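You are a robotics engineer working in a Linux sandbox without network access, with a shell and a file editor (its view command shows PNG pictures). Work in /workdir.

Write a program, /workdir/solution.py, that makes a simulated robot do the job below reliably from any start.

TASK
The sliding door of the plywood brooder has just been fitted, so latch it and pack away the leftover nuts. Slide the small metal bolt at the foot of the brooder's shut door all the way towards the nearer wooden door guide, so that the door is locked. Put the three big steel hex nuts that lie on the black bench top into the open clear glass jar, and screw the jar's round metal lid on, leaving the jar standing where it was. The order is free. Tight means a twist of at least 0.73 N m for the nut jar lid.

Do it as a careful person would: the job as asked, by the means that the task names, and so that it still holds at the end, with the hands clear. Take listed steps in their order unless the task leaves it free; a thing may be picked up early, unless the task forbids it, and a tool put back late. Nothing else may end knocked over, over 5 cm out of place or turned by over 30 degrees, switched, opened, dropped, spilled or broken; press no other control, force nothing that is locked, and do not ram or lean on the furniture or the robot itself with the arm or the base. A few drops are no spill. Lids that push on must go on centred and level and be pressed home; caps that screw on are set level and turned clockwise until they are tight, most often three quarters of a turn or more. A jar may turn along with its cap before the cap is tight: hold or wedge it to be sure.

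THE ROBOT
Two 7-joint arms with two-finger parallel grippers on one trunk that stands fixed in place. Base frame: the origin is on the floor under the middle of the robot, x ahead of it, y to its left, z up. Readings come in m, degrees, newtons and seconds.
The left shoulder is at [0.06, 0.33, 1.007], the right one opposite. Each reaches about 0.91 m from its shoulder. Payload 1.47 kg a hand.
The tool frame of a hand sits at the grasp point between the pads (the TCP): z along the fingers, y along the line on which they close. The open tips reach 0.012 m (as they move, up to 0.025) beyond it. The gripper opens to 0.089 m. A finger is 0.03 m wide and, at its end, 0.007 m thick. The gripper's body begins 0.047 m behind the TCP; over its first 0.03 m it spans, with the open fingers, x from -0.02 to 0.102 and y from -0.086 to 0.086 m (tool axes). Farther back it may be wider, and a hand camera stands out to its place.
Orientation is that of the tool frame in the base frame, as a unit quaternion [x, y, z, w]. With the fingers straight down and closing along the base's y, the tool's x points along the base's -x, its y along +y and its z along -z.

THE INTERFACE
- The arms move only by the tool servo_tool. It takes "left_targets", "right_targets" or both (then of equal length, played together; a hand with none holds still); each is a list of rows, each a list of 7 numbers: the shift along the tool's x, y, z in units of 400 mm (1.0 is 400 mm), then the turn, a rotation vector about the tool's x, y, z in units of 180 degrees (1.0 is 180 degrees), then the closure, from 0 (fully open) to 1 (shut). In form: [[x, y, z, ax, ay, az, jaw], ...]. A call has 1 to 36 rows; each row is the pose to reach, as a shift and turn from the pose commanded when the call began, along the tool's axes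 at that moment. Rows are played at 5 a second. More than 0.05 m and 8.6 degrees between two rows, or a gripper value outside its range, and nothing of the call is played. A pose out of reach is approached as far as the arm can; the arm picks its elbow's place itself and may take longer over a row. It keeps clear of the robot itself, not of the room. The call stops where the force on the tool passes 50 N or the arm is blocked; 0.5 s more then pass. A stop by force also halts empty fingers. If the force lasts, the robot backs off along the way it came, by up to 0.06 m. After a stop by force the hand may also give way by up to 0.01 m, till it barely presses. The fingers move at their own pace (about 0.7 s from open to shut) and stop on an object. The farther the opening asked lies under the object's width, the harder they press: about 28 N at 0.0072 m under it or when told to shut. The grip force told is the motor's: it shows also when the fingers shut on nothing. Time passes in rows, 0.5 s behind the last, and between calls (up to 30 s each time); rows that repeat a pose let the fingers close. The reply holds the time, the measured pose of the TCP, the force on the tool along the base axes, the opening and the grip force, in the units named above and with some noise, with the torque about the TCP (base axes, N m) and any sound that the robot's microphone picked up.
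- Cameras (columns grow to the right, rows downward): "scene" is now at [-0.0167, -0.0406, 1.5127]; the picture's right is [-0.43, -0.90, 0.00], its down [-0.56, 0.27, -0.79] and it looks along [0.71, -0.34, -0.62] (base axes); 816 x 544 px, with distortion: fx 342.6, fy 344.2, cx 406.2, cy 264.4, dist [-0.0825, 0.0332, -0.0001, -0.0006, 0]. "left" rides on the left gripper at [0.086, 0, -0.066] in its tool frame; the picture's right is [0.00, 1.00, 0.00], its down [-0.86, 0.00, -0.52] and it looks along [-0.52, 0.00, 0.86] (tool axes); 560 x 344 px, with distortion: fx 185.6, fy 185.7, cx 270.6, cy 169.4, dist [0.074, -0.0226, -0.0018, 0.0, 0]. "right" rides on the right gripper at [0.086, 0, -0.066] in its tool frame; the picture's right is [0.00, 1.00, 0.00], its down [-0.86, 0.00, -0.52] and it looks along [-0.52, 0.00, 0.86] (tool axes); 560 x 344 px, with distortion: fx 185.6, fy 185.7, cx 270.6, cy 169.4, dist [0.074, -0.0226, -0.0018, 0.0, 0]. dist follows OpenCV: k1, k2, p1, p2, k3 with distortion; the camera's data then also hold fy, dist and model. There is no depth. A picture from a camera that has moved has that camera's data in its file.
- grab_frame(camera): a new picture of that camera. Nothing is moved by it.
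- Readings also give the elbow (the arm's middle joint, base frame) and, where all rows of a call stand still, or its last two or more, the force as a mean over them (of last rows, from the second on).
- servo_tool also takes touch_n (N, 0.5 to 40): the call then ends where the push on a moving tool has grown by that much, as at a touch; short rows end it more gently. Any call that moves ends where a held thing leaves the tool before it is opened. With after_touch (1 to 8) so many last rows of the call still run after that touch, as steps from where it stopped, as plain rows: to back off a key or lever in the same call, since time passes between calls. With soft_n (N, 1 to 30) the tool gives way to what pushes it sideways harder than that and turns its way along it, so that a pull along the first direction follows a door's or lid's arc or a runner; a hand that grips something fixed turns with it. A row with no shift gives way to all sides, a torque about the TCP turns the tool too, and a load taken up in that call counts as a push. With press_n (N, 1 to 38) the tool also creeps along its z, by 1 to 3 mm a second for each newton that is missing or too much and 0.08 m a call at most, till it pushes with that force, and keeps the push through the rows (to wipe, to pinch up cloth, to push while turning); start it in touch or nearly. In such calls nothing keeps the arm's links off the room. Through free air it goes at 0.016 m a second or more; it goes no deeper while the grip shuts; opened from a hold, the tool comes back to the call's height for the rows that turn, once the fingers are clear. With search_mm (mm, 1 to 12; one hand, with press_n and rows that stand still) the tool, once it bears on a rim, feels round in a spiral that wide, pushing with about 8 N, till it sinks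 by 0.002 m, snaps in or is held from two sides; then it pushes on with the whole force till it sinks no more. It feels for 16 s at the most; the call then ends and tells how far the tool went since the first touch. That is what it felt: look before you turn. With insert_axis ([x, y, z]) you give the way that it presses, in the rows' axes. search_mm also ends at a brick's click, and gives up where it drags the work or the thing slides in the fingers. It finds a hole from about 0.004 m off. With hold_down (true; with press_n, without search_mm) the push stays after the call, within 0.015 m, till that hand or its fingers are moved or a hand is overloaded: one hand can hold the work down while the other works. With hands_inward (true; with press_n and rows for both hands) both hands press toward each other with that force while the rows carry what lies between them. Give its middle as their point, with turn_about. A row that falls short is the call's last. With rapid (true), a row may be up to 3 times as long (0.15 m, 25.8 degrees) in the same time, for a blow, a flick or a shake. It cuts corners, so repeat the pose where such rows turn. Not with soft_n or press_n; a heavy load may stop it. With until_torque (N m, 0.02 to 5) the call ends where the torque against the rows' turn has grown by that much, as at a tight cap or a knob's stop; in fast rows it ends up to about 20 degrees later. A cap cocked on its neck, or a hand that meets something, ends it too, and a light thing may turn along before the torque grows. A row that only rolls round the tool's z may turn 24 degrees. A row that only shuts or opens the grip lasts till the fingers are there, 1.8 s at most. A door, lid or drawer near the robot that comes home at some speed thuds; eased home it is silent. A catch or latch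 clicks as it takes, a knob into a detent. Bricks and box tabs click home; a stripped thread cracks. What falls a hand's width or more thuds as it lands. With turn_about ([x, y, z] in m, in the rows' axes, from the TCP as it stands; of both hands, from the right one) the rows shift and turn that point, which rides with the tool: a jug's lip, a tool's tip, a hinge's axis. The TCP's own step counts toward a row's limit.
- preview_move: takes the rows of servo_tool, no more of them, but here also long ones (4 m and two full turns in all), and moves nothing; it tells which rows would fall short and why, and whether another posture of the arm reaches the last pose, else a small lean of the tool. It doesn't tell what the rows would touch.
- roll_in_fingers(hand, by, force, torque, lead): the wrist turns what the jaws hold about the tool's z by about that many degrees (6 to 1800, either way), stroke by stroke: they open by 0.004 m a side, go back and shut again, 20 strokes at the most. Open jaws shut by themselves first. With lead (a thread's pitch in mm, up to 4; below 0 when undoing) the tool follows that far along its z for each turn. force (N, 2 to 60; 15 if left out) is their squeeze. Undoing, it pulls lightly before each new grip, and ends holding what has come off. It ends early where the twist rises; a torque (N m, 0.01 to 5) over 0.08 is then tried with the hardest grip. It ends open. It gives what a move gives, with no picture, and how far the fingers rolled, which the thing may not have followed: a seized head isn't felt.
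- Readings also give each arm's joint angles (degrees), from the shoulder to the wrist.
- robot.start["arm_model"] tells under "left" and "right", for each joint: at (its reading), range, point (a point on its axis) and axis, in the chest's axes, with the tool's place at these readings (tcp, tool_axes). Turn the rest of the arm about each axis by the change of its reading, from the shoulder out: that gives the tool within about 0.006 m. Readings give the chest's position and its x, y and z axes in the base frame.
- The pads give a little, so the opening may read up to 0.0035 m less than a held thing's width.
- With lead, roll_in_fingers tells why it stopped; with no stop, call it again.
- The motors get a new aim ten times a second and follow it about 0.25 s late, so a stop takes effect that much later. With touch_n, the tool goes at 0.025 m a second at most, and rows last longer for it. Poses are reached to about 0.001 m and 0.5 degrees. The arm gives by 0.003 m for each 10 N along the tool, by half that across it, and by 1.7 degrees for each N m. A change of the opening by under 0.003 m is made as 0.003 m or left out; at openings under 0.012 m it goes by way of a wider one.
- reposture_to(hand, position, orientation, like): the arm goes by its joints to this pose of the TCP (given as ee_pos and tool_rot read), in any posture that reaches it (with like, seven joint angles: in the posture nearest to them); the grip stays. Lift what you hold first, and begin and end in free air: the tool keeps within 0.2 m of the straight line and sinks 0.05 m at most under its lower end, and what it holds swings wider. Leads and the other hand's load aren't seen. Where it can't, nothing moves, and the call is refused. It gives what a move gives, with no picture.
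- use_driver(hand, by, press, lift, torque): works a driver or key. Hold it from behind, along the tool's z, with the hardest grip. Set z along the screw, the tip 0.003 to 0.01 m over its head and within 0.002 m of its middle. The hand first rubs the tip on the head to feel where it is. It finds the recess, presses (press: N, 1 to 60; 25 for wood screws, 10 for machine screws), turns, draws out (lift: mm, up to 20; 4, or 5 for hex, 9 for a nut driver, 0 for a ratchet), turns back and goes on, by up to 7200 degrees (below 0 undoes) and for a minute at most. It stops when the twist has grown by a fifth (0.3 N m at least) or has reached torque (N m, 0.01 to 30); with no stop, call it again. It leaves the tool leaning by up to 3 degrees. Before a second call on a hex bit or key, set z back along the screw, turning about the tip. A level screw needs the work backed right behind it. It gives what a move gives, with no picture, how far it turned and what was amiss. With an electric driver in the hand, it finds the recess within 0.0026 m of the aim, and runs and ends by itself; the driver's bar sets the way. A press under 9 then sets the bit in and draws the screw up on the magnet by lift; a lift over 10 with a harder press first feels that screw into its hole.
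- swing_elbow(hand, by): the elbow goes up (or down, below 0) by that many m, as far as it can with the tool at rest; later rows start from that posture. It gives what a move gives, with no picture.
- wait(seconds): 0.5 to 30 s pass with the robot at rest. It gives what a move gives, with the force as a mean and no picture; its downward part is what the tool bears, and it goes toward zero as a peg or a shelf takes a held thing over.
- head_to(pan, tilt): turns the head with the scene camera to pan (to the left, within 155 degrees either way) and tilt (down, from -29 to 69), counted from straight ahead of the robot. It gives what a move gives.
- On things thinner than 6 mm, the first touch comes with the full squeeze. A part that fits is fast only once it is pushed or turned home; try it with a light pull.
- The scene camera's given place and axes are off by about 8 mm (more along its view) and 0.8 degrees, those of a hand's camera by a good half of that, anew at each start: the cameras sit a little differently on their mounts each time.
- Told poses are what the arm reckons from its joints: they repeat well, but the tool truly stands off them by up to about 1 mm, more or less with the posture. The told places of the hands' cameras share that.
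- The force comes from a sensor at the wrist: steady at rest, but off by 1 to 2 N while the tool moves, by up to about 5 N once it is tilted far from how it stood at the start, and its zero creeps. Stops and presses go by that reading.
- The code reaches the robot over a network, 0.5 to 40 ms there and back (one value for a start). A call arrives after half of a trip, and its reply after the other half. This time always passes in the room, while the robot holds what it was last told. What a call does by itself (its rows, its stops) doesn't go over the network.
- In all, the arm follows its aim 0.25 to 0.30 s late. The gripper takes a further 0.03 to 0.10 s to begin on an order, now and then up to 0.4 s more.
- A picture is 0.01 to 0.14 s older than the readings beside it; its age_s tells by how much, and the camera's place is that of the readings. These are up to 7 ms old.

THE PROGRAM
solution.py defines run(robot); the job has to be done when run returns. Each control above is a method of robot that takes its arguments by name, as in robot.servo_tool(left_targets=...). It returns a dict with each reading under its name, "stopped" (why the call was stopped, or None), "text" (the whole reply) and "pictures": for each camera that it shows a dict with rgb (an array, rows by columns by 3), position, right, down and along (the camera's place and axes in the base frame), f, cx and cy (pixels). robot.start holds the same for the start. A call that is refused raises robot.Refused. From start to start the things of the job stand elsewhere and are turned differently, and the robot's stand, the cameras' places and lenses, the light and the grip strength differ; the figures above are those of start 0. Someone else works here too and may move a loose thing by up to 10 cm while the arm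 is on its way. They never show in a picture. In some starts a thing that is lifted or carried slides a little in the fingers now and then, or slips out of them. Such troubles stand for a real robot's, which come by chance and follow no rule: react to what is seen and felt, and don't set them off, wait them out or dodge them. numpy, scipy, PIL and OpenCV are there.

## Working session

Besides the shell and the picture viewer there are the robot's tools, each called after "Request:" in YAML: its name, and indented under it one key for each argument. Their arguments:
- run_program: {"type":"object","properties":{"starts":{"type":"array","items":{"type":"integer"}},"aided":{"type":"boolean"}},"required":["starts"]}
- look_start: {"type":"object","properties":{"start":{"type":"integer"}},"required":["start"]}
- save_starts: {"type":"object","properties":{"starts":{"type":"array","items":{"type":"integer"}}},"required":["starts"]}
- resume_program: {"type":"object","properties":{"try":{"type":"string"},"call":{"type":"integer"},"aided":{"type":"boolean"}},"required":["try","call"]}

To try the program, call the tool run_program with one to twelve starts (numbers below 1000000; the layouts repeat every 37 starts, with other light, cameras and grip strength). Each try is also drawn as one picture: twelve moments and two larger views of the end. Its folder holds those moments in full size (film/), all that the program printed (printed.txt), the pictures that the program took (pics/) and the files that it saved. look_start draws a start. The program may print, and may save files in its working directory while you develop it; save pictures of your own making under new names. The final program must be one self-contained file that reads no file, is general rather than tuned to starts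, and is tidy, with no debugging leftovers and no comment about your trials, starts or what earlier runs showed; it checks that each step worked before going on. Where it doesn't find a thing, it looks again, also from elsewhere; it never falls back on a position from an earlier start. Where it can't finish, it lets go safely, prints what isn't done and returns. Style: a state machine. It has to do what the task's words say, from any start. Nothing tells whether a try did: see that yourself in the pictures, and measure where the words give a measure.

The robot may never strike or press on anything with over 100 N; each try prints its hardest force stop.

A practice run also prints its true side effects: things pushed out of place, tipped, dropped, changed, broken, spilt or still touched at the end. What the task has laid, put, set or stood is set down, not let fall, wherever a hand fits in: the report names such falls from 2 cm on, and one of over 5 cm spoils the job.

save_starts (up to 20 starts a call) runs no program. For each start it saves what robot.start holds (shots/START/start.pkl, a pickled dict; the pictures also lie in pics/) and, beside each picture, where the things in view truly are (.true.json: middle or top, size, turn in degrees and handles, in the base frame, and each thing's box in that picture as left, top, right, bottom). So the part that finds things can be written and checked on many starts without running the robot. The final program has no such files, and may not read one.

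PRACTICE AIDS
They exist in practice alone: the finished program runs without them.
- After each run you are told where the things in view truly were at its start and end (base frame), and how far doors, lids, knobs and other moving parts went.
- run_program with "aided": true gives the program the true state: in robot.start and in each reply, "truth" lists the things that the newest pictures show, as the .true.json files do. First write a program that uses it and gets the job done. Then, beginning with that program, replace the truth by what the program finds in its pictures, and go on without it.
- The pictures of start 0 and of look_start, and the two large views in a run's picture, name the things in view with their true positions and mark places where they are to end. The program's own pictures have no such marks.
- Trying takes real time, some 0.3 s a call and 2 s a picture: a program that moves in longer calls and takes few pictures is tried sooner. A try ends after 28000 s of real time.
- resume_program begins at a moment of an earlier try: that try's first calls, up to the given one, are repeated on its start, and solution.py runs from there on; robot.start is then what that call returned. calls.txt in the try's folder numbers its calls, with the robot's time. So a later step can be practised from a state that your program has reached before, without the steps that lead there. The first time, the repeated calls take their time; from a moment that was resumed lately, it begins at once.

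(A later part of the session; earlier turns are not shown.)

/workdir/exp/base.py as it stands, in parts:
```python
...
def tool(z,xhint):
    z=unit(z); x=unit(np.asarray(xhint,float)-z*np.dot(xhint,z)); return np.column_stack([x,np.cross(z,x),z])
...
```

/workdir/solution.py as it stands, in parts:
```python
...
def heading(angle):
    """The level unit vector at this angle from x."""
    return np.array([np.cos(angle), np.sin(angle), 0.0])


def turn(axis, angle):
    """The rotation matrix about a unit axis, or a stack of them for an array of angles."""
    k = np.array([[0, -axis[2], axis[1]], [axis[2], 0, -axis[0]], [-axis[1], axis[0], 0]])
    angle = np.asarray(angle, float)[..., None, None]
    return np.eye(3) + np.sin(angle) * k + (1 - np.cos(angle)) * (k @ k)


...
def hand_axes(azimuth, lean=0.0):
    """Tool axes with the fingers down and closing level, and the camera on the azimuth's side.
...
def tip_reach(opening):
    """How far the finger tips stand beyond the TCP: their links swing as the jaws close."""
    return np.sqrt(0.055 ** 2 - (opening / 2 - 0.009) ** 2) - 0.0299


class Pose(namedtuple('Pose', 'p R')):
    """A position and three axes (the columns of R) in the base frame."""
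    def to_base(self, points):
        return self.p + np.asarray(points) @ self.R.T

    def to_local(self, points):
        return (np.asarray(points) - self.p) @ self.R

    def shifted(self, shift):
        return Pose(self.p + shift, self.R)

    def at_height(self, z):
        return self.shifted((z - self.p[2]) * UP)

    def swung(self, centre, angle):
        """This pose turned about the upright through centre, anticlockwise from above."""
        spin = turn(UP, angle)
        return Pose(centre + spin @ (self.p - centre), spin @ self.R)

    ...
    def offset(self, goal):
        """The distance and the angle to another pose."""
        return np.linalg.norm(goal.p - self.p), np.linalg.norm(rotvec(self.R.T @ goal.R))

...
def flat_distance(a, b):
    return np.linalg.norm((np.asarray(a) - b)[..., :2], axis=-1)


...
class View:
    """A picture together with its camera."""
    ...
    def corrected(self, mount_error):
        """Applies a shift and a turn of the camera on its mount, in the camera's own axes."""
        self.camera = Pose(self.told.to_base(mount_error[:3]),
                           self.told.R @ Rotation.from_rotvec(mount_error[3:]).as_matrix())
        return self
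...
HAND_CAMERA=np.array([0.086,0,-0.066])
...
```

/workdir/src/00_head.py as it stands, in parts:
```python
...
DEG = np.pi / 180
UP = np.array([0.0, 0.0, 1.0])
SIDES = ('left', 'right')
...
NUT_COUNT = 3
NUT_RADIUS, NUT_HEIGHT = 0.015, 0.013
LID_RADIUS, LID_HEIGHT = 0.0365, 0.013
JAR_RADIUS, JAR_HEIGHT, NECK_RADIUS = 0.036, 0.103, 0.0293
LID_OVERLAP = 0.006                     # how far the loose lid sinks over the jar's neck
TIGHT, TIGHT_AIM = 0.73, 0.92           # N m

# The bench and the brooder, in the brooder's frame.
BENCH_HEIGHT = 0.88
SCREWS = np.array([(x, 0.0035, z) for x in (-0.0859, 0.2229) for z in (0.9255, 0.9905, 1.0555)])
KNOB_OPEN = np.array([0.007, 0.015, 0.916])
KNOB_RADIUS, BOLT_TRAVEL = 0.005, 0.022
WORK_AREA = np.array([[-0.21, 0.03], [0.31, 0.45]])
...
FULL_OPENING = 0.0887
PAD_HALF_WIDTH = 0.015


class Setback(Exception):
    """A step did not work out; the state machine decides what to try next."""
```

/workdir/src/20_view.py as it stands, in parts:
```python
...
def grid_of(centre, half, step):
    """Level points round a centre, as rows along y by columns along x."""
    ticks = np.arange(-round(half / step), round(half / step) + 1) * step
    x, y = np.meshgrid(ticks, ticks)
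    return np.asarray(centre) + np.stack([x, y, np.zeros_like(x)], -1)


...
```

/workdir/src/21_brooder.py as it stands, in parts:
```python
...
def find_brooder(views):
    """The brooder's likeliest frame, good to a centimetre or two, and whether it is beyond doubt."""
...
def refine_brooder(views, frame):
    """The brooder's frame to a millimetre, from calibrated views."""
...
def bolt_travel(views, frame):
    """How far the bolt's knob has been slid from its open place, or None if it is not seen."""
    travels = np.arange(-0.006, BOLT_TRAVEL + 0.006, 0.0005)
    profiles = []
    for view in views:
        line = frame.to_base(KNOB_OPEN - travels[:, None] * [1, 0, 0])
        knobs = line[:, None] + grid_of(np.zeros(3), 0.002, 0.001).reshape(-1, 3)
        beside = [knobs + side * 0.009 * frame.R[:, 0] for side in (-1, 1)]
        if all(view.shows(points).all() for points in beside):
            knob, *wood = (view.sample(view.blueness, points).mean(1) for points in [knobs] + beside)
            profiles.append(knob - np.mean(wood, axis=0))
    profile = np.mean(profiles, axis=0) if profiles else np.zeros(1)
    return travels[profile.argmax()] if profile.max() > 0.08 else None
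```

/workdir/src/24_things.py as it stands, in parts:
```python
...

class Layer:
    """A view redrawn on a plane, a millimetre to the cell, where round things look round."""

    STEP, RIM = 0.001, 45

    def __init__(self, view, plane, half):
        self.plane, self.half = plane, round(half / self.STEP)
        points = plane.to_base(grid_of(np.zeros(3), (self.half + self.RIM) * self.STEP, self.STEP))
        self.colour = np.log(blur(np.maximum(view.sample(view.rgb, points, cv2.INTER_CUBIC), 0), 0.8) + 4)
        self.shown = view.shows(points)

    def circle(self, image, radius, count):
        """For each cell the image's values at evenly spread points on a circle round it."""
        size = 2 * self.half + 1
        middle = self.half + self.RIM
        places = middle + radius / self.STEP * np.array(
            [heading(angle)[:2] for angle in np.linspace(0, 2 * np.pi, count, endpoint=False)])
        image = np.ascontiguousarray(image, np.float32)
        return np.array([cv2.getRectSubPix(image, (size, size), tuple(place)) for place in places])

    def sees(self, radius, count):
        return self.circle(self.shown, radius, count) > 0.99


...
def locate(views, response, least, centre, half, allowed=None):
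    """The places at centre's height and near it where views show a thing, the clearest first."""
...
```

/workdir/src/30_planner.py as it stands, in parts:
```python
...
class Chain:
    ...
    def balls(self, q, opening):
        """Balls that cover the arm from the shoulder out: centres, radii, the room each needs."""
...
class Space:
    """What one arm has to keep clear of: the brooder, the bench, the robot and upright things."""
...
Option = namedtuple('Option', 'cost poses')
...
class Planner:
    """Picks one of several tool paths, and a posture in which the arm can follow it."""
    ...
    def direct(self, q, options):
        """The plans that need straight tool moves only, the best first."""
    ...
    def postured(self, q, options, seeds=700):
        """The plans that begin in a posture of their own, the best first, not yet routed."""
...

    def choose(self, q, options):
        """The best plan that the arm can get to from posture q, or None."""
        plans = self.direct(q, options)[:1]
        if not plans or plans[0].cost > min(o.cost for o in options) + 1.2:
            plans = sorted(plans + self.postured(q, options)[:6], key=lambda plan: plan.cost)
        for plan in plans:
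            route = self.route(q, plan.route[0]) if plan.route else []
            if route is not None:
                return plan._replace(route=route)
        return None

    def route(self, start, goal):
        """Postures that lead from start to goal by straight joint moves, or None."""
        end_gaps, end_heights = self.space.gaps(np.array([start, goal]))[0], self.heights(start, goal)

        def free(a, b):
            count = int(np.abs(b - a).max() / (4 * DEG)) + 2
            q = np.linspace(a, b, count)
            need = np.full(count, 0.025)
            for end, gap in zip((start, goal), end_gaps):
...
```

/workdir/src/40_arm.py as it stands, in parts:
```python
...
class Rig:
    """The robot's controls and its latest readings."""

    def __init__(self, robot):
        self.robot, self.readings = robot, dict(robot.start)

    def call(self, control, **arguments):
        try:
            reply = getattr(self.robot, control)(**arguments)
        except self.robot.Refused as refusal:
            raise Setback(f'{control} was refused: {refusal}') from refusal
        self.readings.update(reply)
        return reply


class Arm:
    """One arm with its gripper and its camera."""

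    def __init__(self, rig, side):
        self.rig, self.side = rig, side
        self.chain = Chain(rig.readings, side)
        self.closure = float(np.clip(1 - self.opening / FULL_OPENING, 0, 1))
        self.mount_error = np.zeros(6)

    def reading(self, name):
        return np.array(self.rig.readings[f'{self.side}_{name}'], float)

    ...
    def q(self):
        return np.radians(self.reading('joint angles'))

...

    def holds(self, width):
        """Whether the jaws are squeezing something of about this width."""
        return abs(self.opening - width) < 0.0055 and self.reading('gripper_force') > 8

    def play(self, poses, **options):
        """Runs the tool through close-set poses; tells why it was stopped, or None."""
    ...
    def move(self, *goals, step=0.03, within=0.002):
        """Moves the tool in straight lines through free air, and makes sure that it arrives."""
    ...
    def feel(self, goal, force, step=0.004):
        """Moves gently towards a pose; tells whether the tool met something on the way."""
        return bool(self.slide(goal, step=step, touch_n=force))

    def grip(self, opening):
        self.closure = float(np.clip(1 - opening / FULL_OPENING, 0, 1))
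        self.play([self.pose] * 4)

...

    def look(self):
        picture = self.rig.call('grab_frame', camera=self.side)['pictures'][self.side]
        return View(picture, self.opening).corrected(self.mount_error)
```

```bash
cd /workdir && python3 - <<'EOF'
p='/workdir/src/40_arm.py'; s=open(p).read()
s=s.replace('''    """The robot's controls and its latest readings."""

    def __init__(self, robot):
        self.robot, self.readings = robot, dict(robot.start)
''','''    """The robot's controls, its cameras and its latest readings."""

    def __init__(self, robot):
        self.robot, self.readings = robot, dict(robot.start)
        self.arms = [Arm(self, side) for side in SIDES]
''')
s=s.replace('''        self.readings.update(reply)
        return reply
''','''        self.readings.update(reply)
        return reply

    def view_of(self, picture):
        centres, radii = zip(*(arm.balls() for arm in self.arms))
        return View(picture, (np.concatenate(centres), np.concatenate(radii)))

    def look(self, camera):
        return self.view_of(self.call('grab_frame', camera=camera)['pictures'][camera])
''')
s=s.replace('''        self.mount_error = np.zeros(6)
''','''        self.mount_error = None
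        self.load = None
''')
s=s.replace('''    def holds(self, width):''','''    def balls(self):
        """The centres and the radii of balls that cover the arm and what it carries."""
        centres, radii, _ = self.chain.balls(self.q[None], self.opening)
        drift = self.pose.p - self.chain.pose(self.q).p
        carried = self.load.outline(self.pose) if self.load else np.zeros((0, 3))
        return np.vstack([centres[0] + drift, carried]), np.append(radii, [0.007] * len(carried))

    def holds(self, width):''')
a=s.index("    def look(self):")
s=s[:a]+'''    def look(self):
        view = self.rig.look(self.side)
        return view if self.mount_error is None else view.corrected(self.mount_error)
'''
open(p,'w').write(s)
EOF
cat > src/45_paths.py <<'EOF'


# ---------------------------------------------------------------- the tool's paths

Part = namedtuple('Part', 'name radius height response least opening rise')
NUT = Part('nut', NUT_RADIUS, NUT_HEIGHT, nut_response, 0.3, 0.047, JAR_HEIGHT + 0.001)
LID = Part('lid', LID_RADIUS, LID_HEIGHT, lid_response, 0.45, FULL_OPENING, JAR_HEIGHT - LID_OVERLAP)
CARRY_LIFT = JAR_HEIGHT + 0.045


class Load(namedtuple('Load', 'part place grasp')):
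    """A part in the hand: where the middle of its top lay, and the pose that took it up."""

    def outline(self, tool):
        points = grid_of(np.zeros(3), self.part.radius, 0.005).reshape(-1, 3)
        points = points[flat_distance(points, 0) < self.part.radius - 0.005] - self.part.height / 2 * UP
        return tool.to_base(self.grasp.to_local(self.place + points))

    def over(self, place, rise, swing=0.0):
        """The tool's pose with the part level over a place, so much higher than it lay."""
        shift = np.append((place - self.place)[:2], rise)
        return self.grasp.swung(self.place, swing).shifted(shift)


def grasp_pose(part, top, azimuth, lean):
    """The pose that takes a round part by its sides, the finger tips just above its foot."""
    R, tip = hand_axes(azimuth, lean), tip_reach(2 * part.radius)
    corner = np.sign(lean) * PAD_HALF_WIDTH
    touch = R @ [corner * min(0.7, abs(lean) / (40 * DEG)), 0, tip - 0.005]
    return Pose(top - touch, R).at_height(top[2] - part.height + 0.0025 - (R @ [corner, 0, tip])[2])


def hand_choices(leans):
    """Azimuths and leans of a hand that works from above, with what each costs."""
    return [(azimuth * DEG, lean * DEG, abs(lean) / 20)
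            for azimuth, lean in product(range(0, 360, 15), leans)]


def carry_options(part, top, jar):
    """Over a part, down to it, up again, over the jar and down to its mouth."""
    options = []
    for azimuth, lean, cost in hand_choices((0, -12, 12, -24, 24, -36)):
        load = Load(part, top, grasp_pose(part, top, azimuth, lean))
        above = load.over(top, CARRY_LIFT)
        options.append(Option(cost, [above, load.grasp, above, load.over(jar, CARRY_LIFT),
                                     load.over(jar, part.rise + 0.004)]))
    return options


def delivery_options(load, jar):
    """Over the jar and down to its mouth."""
    return [Option(abs(swing) / 30, [load.over(jar, rise, swing * DEG)
                                     for rise in (CARRY_LIFT, load.part.rise + 0.004)])
            for swing in range(-180, 180, 15)]


def viewpoints(frame, aim, distance, azimuth, leans):
    """Poses from which a hand's camera sees a point of the brooder's frame, from about this side."""
    options = []
    for off, (rank, lean) in product((0, -15, 15, -30, 30, -50, 50, -75, 75), enumerate(leans)):
        R = frame.R @ hand_axes((azimuth + off) * DEG, lean * DEG)
        camera = frame.to_base(aim) - distance * R @ SIGHT_LINE
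        options.append(Option(abs(off) / 70 + 0.1 * rank, [Pose(camera - R @ HAND_CAMERA, R)]))
    return options


def latch_options(frame, travel):
    """The shut fingers, leaning off the door, go down beside the knob and push it along."""
    along = -frame.R[:, 0]
    half = np.array([PAD_HALF_WIDTH, FINGER_THICKNESS, 0])
    options = []
    for (azimuth, cost), tilt in product(((90, 0), (0, 0.5), (180, 0.5), (270, 1)), (27, 20, 34, 42)):
        R = frame.R @ turn([1, 0, 0], -tilt * DEG) @ hand_axes(azimuth * DEG)
        ahead, doorward = along @ R, np.cross(R[:, 2], frame.R[:, 0]) @ R
        touch = half * ahead + (half - 0.006) * doorward * [1, 1, 0] + (tip_reach(0) - 0.005) * UP
        at_open_knob = Pose(frame.to_base(KNOB_OPEN) - KNOB_RADIUS * along - R @ touch, R)
        ready = at_open_knob.shifted((travel - 0.008) * along)
        home = at_open_knob.shifted(BOLT_TRAVEL * along)
        back = -0.13 * R[:, 2]
        options.append(Option(cost + abs(tilt - 27) / 30,
                              [ready.shifted(back), ready, home, home.shifted(back)]))
    return options


def hold_options(jar):
    """A nearly level hand comes down beside the jar and slides round its belly."""
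    options = []
    for azimuth, pitch in product(range(0, 360, 10), (4, 12, 22)):
        R = hand_axes((azimuth + 180) * DEG, (pitch - 90) * DEG)
        hold = Pose(jar, R).at_height(BENCH_HEIGHT + 0.052).shifted(-0.002 * R[:, 2])
        near = hold.shifted(-0.085 * R[:, 2])
        options.append(Option(pitch / 25, [near.shifted(0.1 * UP - 0.02 * R[:, 2]), near, hold]))
    return options


def stroke_options(top):
    """Over the lid on the jar, down to it and clockwise round with it."""
    options = []
    for (azimuth, lean, cost), stroke in product(hand_choices((0, -15, 15, -28)), (90, 50)):
        start = grasp_pose(LID, top, azimuth, lean).shifted(-0.001 * UP)
        arc = [start.swung(top, -share * stroke * DEG) for share in (0.5, 1)]
        options.append(Option(1.5 * cost + (90 - stroke) / 35, [start.shifted(0.06 * UP), start, *arc]))
    return options


def parking_options(arm, bench_middle):
    """Poses high up on the arm's own side, away from the work."""
    options = []
    out = np.sign(arm.chain.shoulder[1])
    for x, y, off in product((0.15, 0.25, 0.32), (0.2, 0.3, 0.4, 0.5), (0, -45, 45, -90, 90, 180)):
        pose = Pose(np.array([x, out * y, 1.2]), hand_axes(arm.pose.azimuth + off * DEG))
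        near = max(0.0, 0.55 - flat_distance(pose.p, bench_middle))
        options.append(Option(8 * near + abs(off) / 200 + arm.pose.offset(pose)[0], [pose]))
    return options
EOF
cat > src/50_job.py <<'EOF'


# ---------------------------------------------------------------- the job

class State(Enum):
    SEARCH = auto()
    MAKE_ROOM = auto()
    CALIBRATE = auto()
    SURVEY = auto()
    CHOOSE = auto()
    LATCH = auto()
    FETCH_NUT = auto()
    DROP_NUT = auto()
    FETCH_LID = auto()
    SEAT_LID = auto()
    HOLD_JAR = auto()
    SCREW_LID = auto()
    RECOVER = auto()
    FINISH = auto()
    END = auto()


class OutOfReach(Setback):
    """The arm has no clear way to do what was asked of it."""


class Job:
    """The state machine: each state is the method of its name, and returns the next state."""

    PATIENCE = 8        # setbacks allowed in any one state

    def __init__(self, robot):
        self.rig = Rig(robot)
        self.worker, self.helper = self.rig.arms
        self.rng = np.random.default_rng(0)
        self.setbacks = Counter()
        self.frame = None
        self.nuts, self.lid, self.jar = [], None, None      # the middles of their tops
        self.doubted = []       # places where a close look missed what the survey had found
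        self.travel = 0.0       # of the bolt
        self.nuts_in_jar = 0
        self.capped = False
        self.twist = 0.0        # the most that the lid has taken, N m
        self.surveyed = False   # whether nothing was handled since the last survey

    def run(self):
        state = State.SEARCH
        while state is not State.END:
            try:
                state = getattr(self, state.name.lower())()
            except Setback as setback:
                print(f'{state.name}: {setback}')
                state = self.after_setback(state, setback)
        undone = self.undone()
        print('Not done: ' + '; '.join(undone) + '.' if undone else
              f'Done: door latched, nuts in the jar, lid tightened to {self.twist:.2f} N m.')

    def after_setback(self, state, setback):
        self.setbacks[state] += 1
        if state is State.FINISH:
            return State.END
        if self.setbacks[state] > self.PATIENCE or self.frame is None:
            return State.FINISH
        if isinstance(setback, OutOfReach) and not self.worker.load:
            self.worker, self.helper = self.helper, self.worker
        return State.RECOVER

    def undone(self):
        checks = [(self.latched, 'the door is not latched'),
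                  (self.nuts_in_jar >= NUT_COUNT and not self.nuts,
                   f'only {self.nuts_in_jar} nuts are known to be in the jar'),
                  (self.capped, 'the lid is not on the jar'),
                  (self.twist >= TIGHT, 'the lid is not tight')]
        return [complaint for done, complaint in checks if not done]

    @property
    def latched(self):
        return self.travel > BOLT_TRAVEL - 0.0025

    # ------------------------------------------------------------ getting about

    def planner(self, arm, opening=FULL_OPENING, without=None, other_arm=None):
        """A planner for an arm among the known things, leaving out the one at a given place."""
        things = [(nut, NUT_RADIUS + 0.003, nut[2]) for nut in self.nuts]
        things += [(top, LID_RADIUS + 0.004, top[2]) for top in (self.lid, self.jar) if top is not None]
        things = [thing for thing in things if without is None or flat_distance(thing[0], without) > 0.01]
        if self.jar is None:
            things.append((self.frame.to_base(BENCH_MIDDLE), 0.2, BENCH_HEIGHT + JAR_HEIGHT + 0.007))
        if other_arm is None:
            other_arm = (self.helper if arm is self.worker else self.worker).balls()
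        return Planner(Space(arm.chain, opening, self.frame, BENCH_HEIGHT, things, other_arm), self.rng)

    def start_on(self, arm, options, purpose, **surroundings):
        """Takes an arm to the beginning of the best of these paths, and returns that path."""
        plan = self.planner(arm, **surroundings).choose(arm.q, options)
        if plan is None:
            raise OutOfReach(f'the {arm.side} arm has no clear way to {purpose}')
        arm.begin(plan)
        return plan.poses

    def park(self, arm):
        self.start_on(arm, parking_options(arm, self.frame.to_base(BENCH_MIDDLE)), 'stand aside')

    def view_from(self, aim, distance, azimuth, leans):
        self.start_on(self.worker, viewpoints(self.frame, aim, distance, azimuth, leans), 'a viewpoint')
        return self.worker.look()

    def bench_views(self):
        """Three views of the bench from different sides, varied after setbacks."""
        off = (0, 25, -25)[sum(self.setbacks.values()) % 3]
        return [self.view_from(BENCH_MIDDLE, distance, azimuth + off, leans)
                for distance, azimuth, leans in ((0.38, 125, (-15, -5, 5)), (0.3, 20, (-15, -5, -25)),
                                                 (0.33, -60, (-15, -25, -5)))]

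    def door_view(self):
        return self.view_from([0.04, 0.0, 0.94], 0.27, 90, (20, 10, 30))

    # ------------------------------------------------------------ looking

    def on_bench(self, place):
        local = self.frame.to_local(place)[:2]
        return np.all((WORK_AREA[0] < local) & (local < WORK_AREA[1]))

    def find(self, views, response, least, height, near=None, reach=0.3):
        """The places on the bench where views show a thing whose top is at this height above it."""
        middle = self.frame.to_base(BENCH_MIDDLE) if near is None else near
        middle = np.append(middle[:2], BENCH_HEIGHT + height)
        return [place for place, _ in locate(views, response, least, middle, reach, self.on_bench)]

    def take_stock(self, views):
        """Notes where these views show the jar, the lid and the nuts."""
        lids = self.find(views, LID.response, LID.least, LID.height)
        jars = [] if not lids else self.find(views, rim_response, RIM_LEAST, JAR_HEIGHT)
        capped = not lids
        if capped:
            lids = jars = self.find(views, LID.response, LID.least, CAPPED_HEIGHT)
        if not jars:
            raise Setback('the jar is not to be seen' if lids else 'the lid is not to be seen')
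        self.lid, self.jar, self.capped = None if capped else lids[0], jars[0], capped
        nuts = self.find(views, NUT.response, NUT.least, NUT.height)
        self.nuts = [nut for nut in nuts if flat_distance(nut, self.jar) > JAR_RADIUS + 0.008][:NUT_COUNT]
        self.surveyed = True

    def confirm(self, view, name, response, least, top):
        """The exact place of a thing that ought to lie at top; a setback if it has gone."""
        found = self.find([view], response, least, top[2] - BENCH_HEIGHT, top, 0.012)
        if found and flat_distance(found[0], top) < 0.005:
            return found[0]
        if any(flat_distance(place, top) < 0.004 for place in self.doubted):
            return top
        self.doubted.append(top)
        raise Setback(f'the {name} is not seen where it was')

    def watch_jar(self, view):
        """Makes sure that the open jar has not been put in the hand's way."""
        jars = self.find([view], rim_response, RIM_LEAST + 0.1, JAR_HEIGHT)
        if jars and flat_distance(jars[0], self.jar) > 0.008:
            raise Setback('the jar has been moved')

    # ------------------------------------------------------------ states: finding things

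    def search(self):
        views = [self.rig.view_of(picture) for picture in self.rig.robot.start['pictures'].values()]
        for pan in (0, 0, 50, -50, 100, -100, None):
            guess, sure = find_brooder(views)
            if sure:
                self.frame = guess
                middle = guess.to_base(BENCH_MIDDLE)
                self.worker, self.helper = sorted(
                    self.rig.arms, key=lambda arm: flat_distance(arm.chain.shoulder, middle))
                return State.MAKE_ROOM
            if pan is not None:
                views = views[-3:] + self.look_round(guess, pan)
        raise Setback('the brooder is not to be seen')

    def look_round(self, guess, pan):
        """New pictures with the hands high above all furniture, facing where the door may be."""
        for arm in self.rig.arms:
            arm.move(arm.pose.at_height(max(arm.pose.p[2], CLEAR_HEIGHT)))
        for arm, other in (self.rig.arms, self.rig.arms[::-1]):
            options = [Option(self.rng.random() + abs(off) / 45 + abs(x - 0.05) * 3,
                              [Pose(guess.to_base([x, y, CLEAR_HEIGHT]),
                                    guess.R @ hand_axes((90 + off) * DEG, 15 * DEG))])
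                       for x, y, off in product((-0.15, 0.05), (0.2, 0.3, 0.4), range(-90, 91, 30))]
            space = Space(arm.chain, arm.opening, guess, CLEAR_HEIGHT - 0.45, [], other.balls())
            for plan in Planner(space, self.rng).direct(arm.q, options)[:1]:
                arm.begin(plan)
        x, y, _ = guess.to_base(BENCH_MIDDLE)
        self.rig.call('head_to', pan=float(np.clip(np.arctan2(y, x) / DEG + pan, -120, 120)), tilt=42.0)
        return [self.rig.look(camera) for camera in ('scene', *SIDES)]

    def make_room(self):
        self.park(self.helper)
        return State.CALIBRATE if self.worker.mount_error is None else State.SURVEY

    def calibrate(self):
        views = [self.door_view()] + self.bench_views()
        mount_error = calibrate(views, self.frame)
        self.frame = refine_brooder(views, self.frame)
        self.worker.mount_error = mount_error
        self.take_stock(views[1:])
        return State.CHOOSE

    def survey(self):
        self.take_stock(self.bench_views())
        return State.CHOOSE

    def choose(self):
        if not self.latched:
            return State.LATCH
        if self.nuts and not self.capped:
            return State.FETCH_NUT
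        if not self.surveyed:
            return State.SURVEY
        if not self.capped:
            if self.nuts_in_jar < NUT_COUNT and self.setbacks[State.CHOOSE] < 3:
                raise Setback('a nut is missing')
            return State.FETCH_LID
        return State.HOLD_JAR if self.twist < TIGHT else State.FINISH

    # ------------------------------------------------------------ states: the bolt

    def latch(self):
        arm, along = self.worker, -self.frame.R[:, 0]
        arm.grip(0.0)
        _, ready, home, away = self.start_on(arm, latch_options(self.frame, self.travel), 'the bolt',
                                             opening=0.0)
        if not self.capped:
            self.watch_jar(arm.look())
        if arm.feel(ready, 5):
            raise Setback('the fingers met something beside the knob')
        for _ in range(3):
            arm.feel(home.shifted(0.008 * along), 12, step=0.002)
            if (arm.pose.p - home.p) @ along > -0.001:
                break
        arm.move(arm.pose.shifted(-0.005 * along), away, step=0.02)
        arm.grip(FULL_OPENING)
        travel = bolt_travel([self.view_from(KNOB_OPEN, 0.19, 90, (5, 15, -5))], self.frame)
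        if travel is None:
            raise Setback('the knob is not to be seen')
        self.travel = travel
        if not self.latched:
            raise Setback(f'the bolt has gone only {travel * 1000:.0f} mm')
        return State.CHOOSE

    # ------------------------------------------------------------ states: carrying

    def fetch(self, part, top):
        """Takes up the part that lies at top, and lifts it to the height for carrying."""
        arm = self.worker
        arm.grip(part.opening)
        above, grasp, *_ = self.start_on(arm, carry_options(part, top, self.jar), f'the {part.name}',
                                         opening=part.opening, without=top)
        view = arm.look()
        self.watch_jar(view)
        seen = self.confirm(view, part.name, part.response, part.least, top)
        grasp = grasp.shifted(seen - top)
        self.surveyed = False
        arm.move(grasp.shifted(0.1 * UP))
        if arm.feel(grasp, 5) and arm.pose.p[2] > grasp.p[2] + 0.003:
            raise Setback(f'the hand met something on its way down to the {part.name}')
        arm.grip(2 * part.radius - 0.012)
        if not arm.holds(2 * part.radius):
            raise Setback(f'the fingers did not get hold of the {part.name}')
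        arm.load = Load(part, seen, arm.pose)
        arm.move(arm.load.over(seen, CARRY_LIFT), step=0.02)
        self.check_load()

    def check_load(self):
        part = self.worker.load.part
        if not self.worker.holds(2 * part.radius):
            raise Setback(f'the {part.name} has slipped out of the fingers')

    def bring_to_jar(self):
        """Carries the load over the jar, following the jar if it has been moved."""
        arm = self.worker
        for _ in range(4):
            self.start_on(arm, delivery_options(arm.load, self.jar), 'the jar', opening=arm.opening)
            self.check_load()
            was, self.jar = self.jar, self.sight_jar()
            if flat_distance(was, self.jar) < 0.004:
                return arm.pose.shifted(self.jar - was)
        raise Setback('the jar does not keep still')

    def sight_jar(self):
        """Looks for the jar's mouth past the load, from more places if need be."""
        arm, first = self.worker, self.worker.pose
        for aside, rise in ((0, 0), (0.06, 0.04), (-0.06, 0.07)):
            if rise:
                shift = aside * heading(first.azimuth) + rise * UP
                options = [Option(1 - share, [first.shifted(shift * [share, share, 1])])
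                           for share in (1, 0.6, 0.2)]
                self.start_on(arm, options, 'look for the jar', opening=arm.opening)
            jars = self.find([arm.look()], rim_response, RIM_LEAST, JAR_HEIGHT, self.jar, 0.14)
            if jars:
                return jars[0] if not rise or flat_distance(jars[0], self.jar) > 0.004 else self.jar
        raise Setback('the jar is not to be seen from over its place')

    def fetch_nut(self):
        self.fetch(NUT, self.nuts[0])
        del self.nuts[0]
        return State.DROP_NUT

    def drop_nut(self):
        arm = self.worker
        above = self.bring_to_jar()
        mouth = above.at_height(arm.load.grasp.p[2] + NUT.rise)
        arm.move(above)
        if arm.feel(mouth, 3) and arm.pose.p[2] > mouth.p[2] + 0.006:
            raise Setback('the hand met something over the jar')
        self.check_load()
        arm.grip(2 * NUT_RADIUS + 0.008)
        arm.load = None
        self.nuts_in_jar += 1
        arm.move(above, step=0.02)
        return State.CHOOSE

    def fetch_lid(self):
        self.fetch(LID, self.lid)
        self.lid = None
        return State.SEAT_LID

    def seat_lid(self):
        arm = self.worker
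        above = self.bring_to_jar()
        seat = above.at_height(arm.load.grasp.p[2] + LID.rise)
        arm.move(above, seat.shifted(0.02 * UP), step=0.015)
        touched = arm.feel(seat.shifted(-0.006 * UP), 4, step=0.002)
        self.check_load()
        if not touched or arm.pose.p[2] > seat.p[2] + 0.003:
            raise Setback('the lid did not sink onto the neck')
        arm.grip(FULL_OPENING)
        arm.load = None
        arm.move(above, step=0.015)
        return State.SURVEY

    # ------------------------------------------------------------ states: screwing

    def hold_jar(self):
        arm, top = self.helper, self.jar

        def leaves_room(plan):
            centres, radii, _ = arm.chain.balls(plan.end[None], 2 * JAR_RADIUS)
            planner = self.planner(self.worker, without=top, other_arm=(centres[0], radii))
            strokes = stroke_options(top)
            return bool(planner.direct(self.worker.q, strokes) or planner.postured(self.worker.q, strokes))

        self.view_from(self.frame.to_local(top), 0.3, 0, (0, -10, 10))
        arm.grip(FULL_OPENING)
        plan = self.planner(arm).choose(arm.q, hold_options(top), leaves_room)
        if plan is None:
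            raise OutOfReach(f'the {arm.side} arm has no clear way to hold the jar')
        arm.begin(plan)
        _, near, hold = plan.poses
        self.confirm(self.worker.look(), 'jar', LID.response, LID.least, top)
        arm.move(near, step=0.02)
        seen = self.confirm(self.worker.look(), 'jar', LID.response, LID.least, top)
        self.surveyed = False
        if arm.feel(hold.shifted(seen - top), 4):
            raise Setback('the holding hand met something')
        arm.grip(2 * JAR_RADIUS + 0.003)
        arm.grip(2 * JAR_RADIUS - 0.015)
        if not arm.holds(2 * JAR_RADIUS):
            raise Setback('the holding hand did not get hold of the jar')
        self.jar = self.confirm(self.worker.look(), 'jar', LID.response, LID.least, seen)
        return State.SCREW_LID

    def screw_lid(self):
        arm, top = self.worker, self.jar
        above, start, _, end = self.start_on(arm, stroke_options(top), 'turn the lid', without=top)
        stroke = start.offset(end)[1]
        if arm.feel(start, 5):
            raise Setback('the hand met something on its way down to the lid')
        turned = 0.0
        while turned < 720 * DEG:
            zero = self.twist_on(arm, top)
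            arm.grip(2 * LID_RADIUS - 0.015)
            if not arm.holds(2 * LID_RADIUS):
                raise Setback('the fingers did not get hold of the lid')
            begin = arm.pose
            arc = [begin.swung(top, -angle).shifted(-(0.001 + LEAD * angle) * UP)
                   for angle in np.linspace(0, stroke, int(stroke / (4 * DEG)) + 1)]
            stopped = arm.play(arc, until_torque=0.45)
            turned += begin.offset(arm.pose)[1]
            if stopped:
                self.tighten(arm, top, zero)
            arm.grip(FULL_OPENING)
            if self.twist >= TIGHT:
                break
            arm.move(start.shifted(-min(0.003, LEAD * turned) * UP))
        self.let_go()
        self.park(self.helper)
        return State.SURVEY

    @staticmethod
    def twist_on(arm, axis):
        """The torque on a hand about the upright through a point, anticlockwise from above."""
        return float((arm.reading('torque') + np.cross(arm.pose.p - axis, arm.reading('force')))[2])

    def tighten(self, arm, top, zero):
        for _ in range(16):
            arm.play([arm.pose.swung(top, -1.5 * DEG)] * 3)
            self.twist = max(self.twist, self.twist_on(arm, top) - zero)
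            if self.twist >= TIGHT_AIM:
                break

    # ------------------------------------------------------------ states: getting clear

    def let_go(self):
        """Sets down what is carried, opens both hands and draws them back to a safe height."""
        for arm in sorted(self.rig.arms, key=lambda arm: arm.pose.R[2, 2]):
            if arm.load and arm.holds(2 * arm.load.part.radius):
                self.put_back(arm)
            arm.load = None
            if arm.pose.p[2] < SAFE_HEIGHT - 0.005:
                if arm.reading('gripper_force') > 8 and arm.opening > 0.005:
                    arm.grip(arm.opening + 0.018)
                level = abs(arm.pose.R[2, 2]) < 0.5
                near_door = self.frame is not None and self.frame.to_local(arm.pose.p)[1] < 0.06
                back = arm.pose.shifted(-(0.085 if level else 0.04 if near_door else 0) * arm.pose.R[:, 2])
                arm.move(back, back.at_height(max(back.p[2], SAFE_HEIGHT)), step=0.015)
            arm.grip(FULL_OPENING)

    def put_back(self, arm):
        load = arm.load
        arm.move(arm.pose.at_height(max(arm.pose.p[2], load.grasp.p[2] + CARRY_LIFT)))
        options = [Option(0, [load.over(load.place, CARRY_LIFT), load.grasp])]
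        self.start_on(arm, options, f'put the {load.part.name} back', opening=arm.opening,
                      without=load.place)
        arm.feel(load.grasp.shifted(-0.002 * UP), 4)

    def recover(self):
        self.let_go()
        return State.MAKE_ROOM

    def finish(self):
        self.let_go()
        return State.END


def run(robot):
    Job(robot).run()
EOF
python3 - <<'EOF'
p='/workdir/src/00_head.py'; s=open(p).read()
s=s.replace("TIGHT, TIGHT_AIM","CAPPED_HEIGHT = JAR_HEIGHT - LID_OVERLAP + LID_HEIGHT\nLEAD = 0.004 / (360 * DEG)              # how far the lid sinks as it turns\nTIGHT, TIGHT_AIM")
s=s.replace("BENCH_HEIGHT = 0.88\n","BENCH_HEIGHT = 0.88\nBENCH_MIDDLE = np.array([0.06, 0.2, BENCH_HEIGHT])\nSAFE_HEIGHT, CLEAR_HEIGHT = 1.045, 1.33         # a tool passes over the jar, over the brooder\n")
s=s.replace("PAD_HALF_WIDTH = 0.015\n","PAD_HALF_WIDTH, FINGER_THICKNESS = 0.015, 0.007\nHAND_CAMERA = np.array([0.086, 0.0, -0.066])\nSIGHT_LINE = np.array([-0.375, 0.0, 0.927])     # through the part of its picture above the fingers\n")
open(p,'w').write(s)
p='/workdir/src/24_things.py'; s=open(p).read()
s=s.replace("class Layer:","RIM_LEAST = 0.47\n\n\nclass Layer:")
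open(p,'w').write(s)
p='/workdir/src/30_planner.py'; s=open(p).read()
a=s.index("    def choose(self"); b=s.index("    def route(self")
s=s[:a]+'''    def choose(self, q, options, acceptable=None):
        """The best plan that the arm can get to from posture q, or None."""
        plans = self.direct(q, options)[:3]
        if acceptable or not plans or plans[0].cost > min(o.cost for o in options) + 1.2:
            plans = sorted(plans + self.postured(q, options)[:12], key=lambda plan: plan.cost)
        for plan in plans:
            if acceptable is None or acceptable(plan):
                route = self.route(q, plan.route[0]) if plan.route else []
                if route is not None:
                    return plan._replace(route=route)
        return None

'''+s[b:]
open(p,'w').write(s)
EOF
cat > build.sh <<'EOF'
#!/bin/bash
# usage: build.sh [hook files...]
cd /workdir; cat src/*.py "$@" > solution.py; python3 -m py_compile solution.py && wc -l solution.py
EOF
chmod +x build.sh; ./build.sh
```

```text
1406 solution.py
```

```bash
cd /workdir && cat > exp/hook.py <<'EOF'


# ======== dev hook
import pickle, traceback, re
_log = open('log.txt', 'w')
_job = [None]; _views = []; _n = [0]
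def L(*a): print(*a, file=_log, flush=True)
def _f(v, k=3): return '[' + ' '.join(f'{x:.{k}f}' for x in np.ravel(v)) + ']'
def _loc(p): return _job[0].frame.to_local(p) if _job[0] and _job[0].frame is not None else np.array(p)
_call = Rig.call
def call(self, control, **a):
    r = _call(self, control, **a); _n[0] += 1
    side = 'left' if 'left_targets' in a or a.get('hand') == 'left' or a.get('camera') == 'left' else 'right'
    rd = self.readings; F = _job[0].frame.R if _job[0] and _job[0].frame is not None else np.eye(3)
    if control == 'grab_frame':
        L(f'  #{_n[0]} pic {a["camera"]}', *[f'{t["name"][-7:]}{_f(_loc(t["centre"]))}' + (f't{t["tilt"]}' if t.get('tilt') else '') + (f'now{t["now"]}' if 'bolt' in t['name'] else '') for t in r.get('truth', []) if 'nut' in t['name'] or 'bolt' in t['name']])
    else:
        rows = a.get(side + '_targets', [])
        L(f'  #{_n[0]} t{rd["clock"]:.0f} {control[:5]} {side[0]} n{len(rows)}', {k: v for k, v in a.items() if k in ('touch_n', 'until_torque', 'press_n')} or '', _f(_loc(rd[side + '_ee_pos']), 4), 'F', _f(np.array(rd[side + '_force']) @ F, 1), 'Tz', f'{rd[side + "_torque"][2]:.2f}', f'o{rd[side + "_opening"]:.4f} g{rd[side + "_gripper_force"]:.0f}', (r.get('stopped') or '')[:70], r.get('heard') or '')
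    return r
Rig.call = call
_look = Arm.look
def look(self):
    v = _look(self); _views.append((_n[0], v.camera.p, v.camera.R, v.focal, v.centre, v.dist, v.rgb.astype(np.uint8), v.open > 0.5, tuple(self.pose))); return v
Arm.look = look
def _wrap(name):
    fn = getattr(Job, name)
    def w(self):
        _job[0] = self; L(f'== {name} #{_n[0]} t{self.rig.readings["clock"]:.0f} worker {self.worker.side}')
        try: nxt = fn(self)
        except Setback as e: L('!! ', e); raise
        if name in ('survey', 'calibrate'): L('   stock nuts', [_f(_loc(n), 4) for n in self.nuts], 'lid', None if self.lid is None else _f(_loc(self.lid), 4), 'jar', _f(_loc(self.jar), 4), self.capped)
        if name == 'latch': L('   travel', self.travel)
        return nxt
    setattr(Job, name, w)
for _s in State:
    if _s is not State.END: _wrap(_s.name.lower())
_locate = locate
def locate(views, response, least, centre, half, allowed=None):
    r = _locate(views, response, least, centre, half, allowed)
    L('   see', response.__name__[:3], len(views), half, *[f'{_f(_loc(p), 4)}{s:.2f}' for p, s in r]); return r
_choose = Planner.choose
def choose(self, q, options, acceptable=None):
    p = _choose(self, q, options, acceptable)
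    L('   plan', None if p is None else f'cost {p.cost:.2f} route {len(p.route)} az {(p.poses[0].azimuth - np.arctan2(*self.space.frame.R[1::-1, 0])) / DEG % 360:.0f} lean {np.arccos(-p.poses[0].R[2, 2]) / DEG * np.sign(-p.poses[0].R[2, 0]):.0f}'); return p
Planner.choose = choose
_run = run
def run(robot):
    try: _run(robot)
    except Exception: L(traceback.format_exc()); raise
    finally:
        j = _job[0]
        pickle.dump(dict(views=_views, frame=None if j.frame is None else tuple(j.frame)), open('views.pkl', 'wb'))
EOF
./build.sh exp/hook.py
```

```text
1459 solution.py
```

Request:
run_program:
  starts: [0]
  aided: true

```text
start 0: the program ran to its end; ended at 767 s after 393 calls; force stops 0; side effects: none; picture: runs/010_start0/film.png
truly, at the start (base frame, m): brooder door bolt middle [0.656, -0.257, 0.916], slid to 0.022 (shut 0.0, open 0.022); m-sixteen hex nut middle [0.61, -0.101, 0.886], turned -135.0 degrees; nut jar middle [0.49, -0.094, 0.931], turned -135.0 degrees; m-sixteen hex nut middle [0.667, -0.044, 0.886], turned -135.0 degrees; m-sixteen hex nut middle [0.525, -0.2, 0.886], turned -135.0 degrees; nut jar lid middle [0.589, 0.005, 0.886], turned -135.0 degrees; vice jaw middle [0.521, 0.197, 0.821], slid to 0.096 (shut 0.0, open 0.1); brooder door middle [0.718, -0.222, 1.038], slid to -0.0 (shut 0.0, open 0.25)
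truly, at the end (base frame, m): brooder door bolt middle [0.64, -0.272, 0.916], slid to -0.0 (shut 0.0, open 0.022); m-sixteen hex nut middle [0.483, -0.079, 0.896], turned -145.0 degrees; nut jar middle [0.49, -0.093, 0.931], turned -135.0 degrees; m-sixteen hex nut middle [0.502, -0.103, 0.905], turned -142.0 degrees; m-sixteen hex nut middle [0.49, -0.109, 0.89], turned -136.0 degrees; nut jar lid middle [0.434, 0.011, 0.886], turned -163.0 degrees; vice jaw middle [0.521, 0.197, 0.821], slid to 0.096 (shut 0.0, open 0.1); brooder door middle [0.718, -0.222, 1.038], slid to -0.0 (shut 0.0, open 0.25); vice handle middle [0.505, 0.213, 0.747], turned to 4320.0 degrees (shut 0.0, open 4500.0)
truly, parts that move: brooder door bolt slides from 0 (shut) to 22 (open) mm: 22 at the start, -0 to 22 on the way, -0 at the end; vice jaw slides from 0 (shut) to 100 (open) mm: 96 at the start, 96 to 96 on the way, 96 at the end; brooder door slides from 0 (shut) to 250 (open) mm: -0 at the start, -0 to -0 on the way, -0 at the end; vice handle turns from 0 (shut) to 4500 (open) degrees: 4320 at the start, 4320 to 4320 on the way, 4320 at the end
SURVEY: the right hand fell short by 0.046 m
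SEAT_LID: the lid did not sink onto the neck
SEAT_LID: the lid did not sink onto the neck
solution.py:1451: RuntimeWarning: invalid value encountered in arccos
  L('   plan', None if p is None else f'cost {p.cost:.2f} route {len(p.route)} az {(p.poses[0].azimuth - np.arctan2(*self.space.frame.R[1::-1, 0])) / DEG % 360:.0f} lean {np.arccos(-p.poses[0].R[2, 2]) / DEG * np.sign(-p.poses[0].R[2, 0]):.0f}'); return p
SEAT_LID: the lid did not sink onto the neck
SEAT_LID: the lid did not sink onto the neck
SEAT_LID: the lid did not sink onto the neck
SEAT_LID: the lid did not sink onto the neck
SEAT_LID: the lid did not sink onto the neck
SURVEY: the lid is not to be seen
SEAT_LID: the lid did not sink onto the neck
SEAT_LID: the lid did not sink onto the neck
Not done: the lid is not on the jar; the lid is not tight.
```

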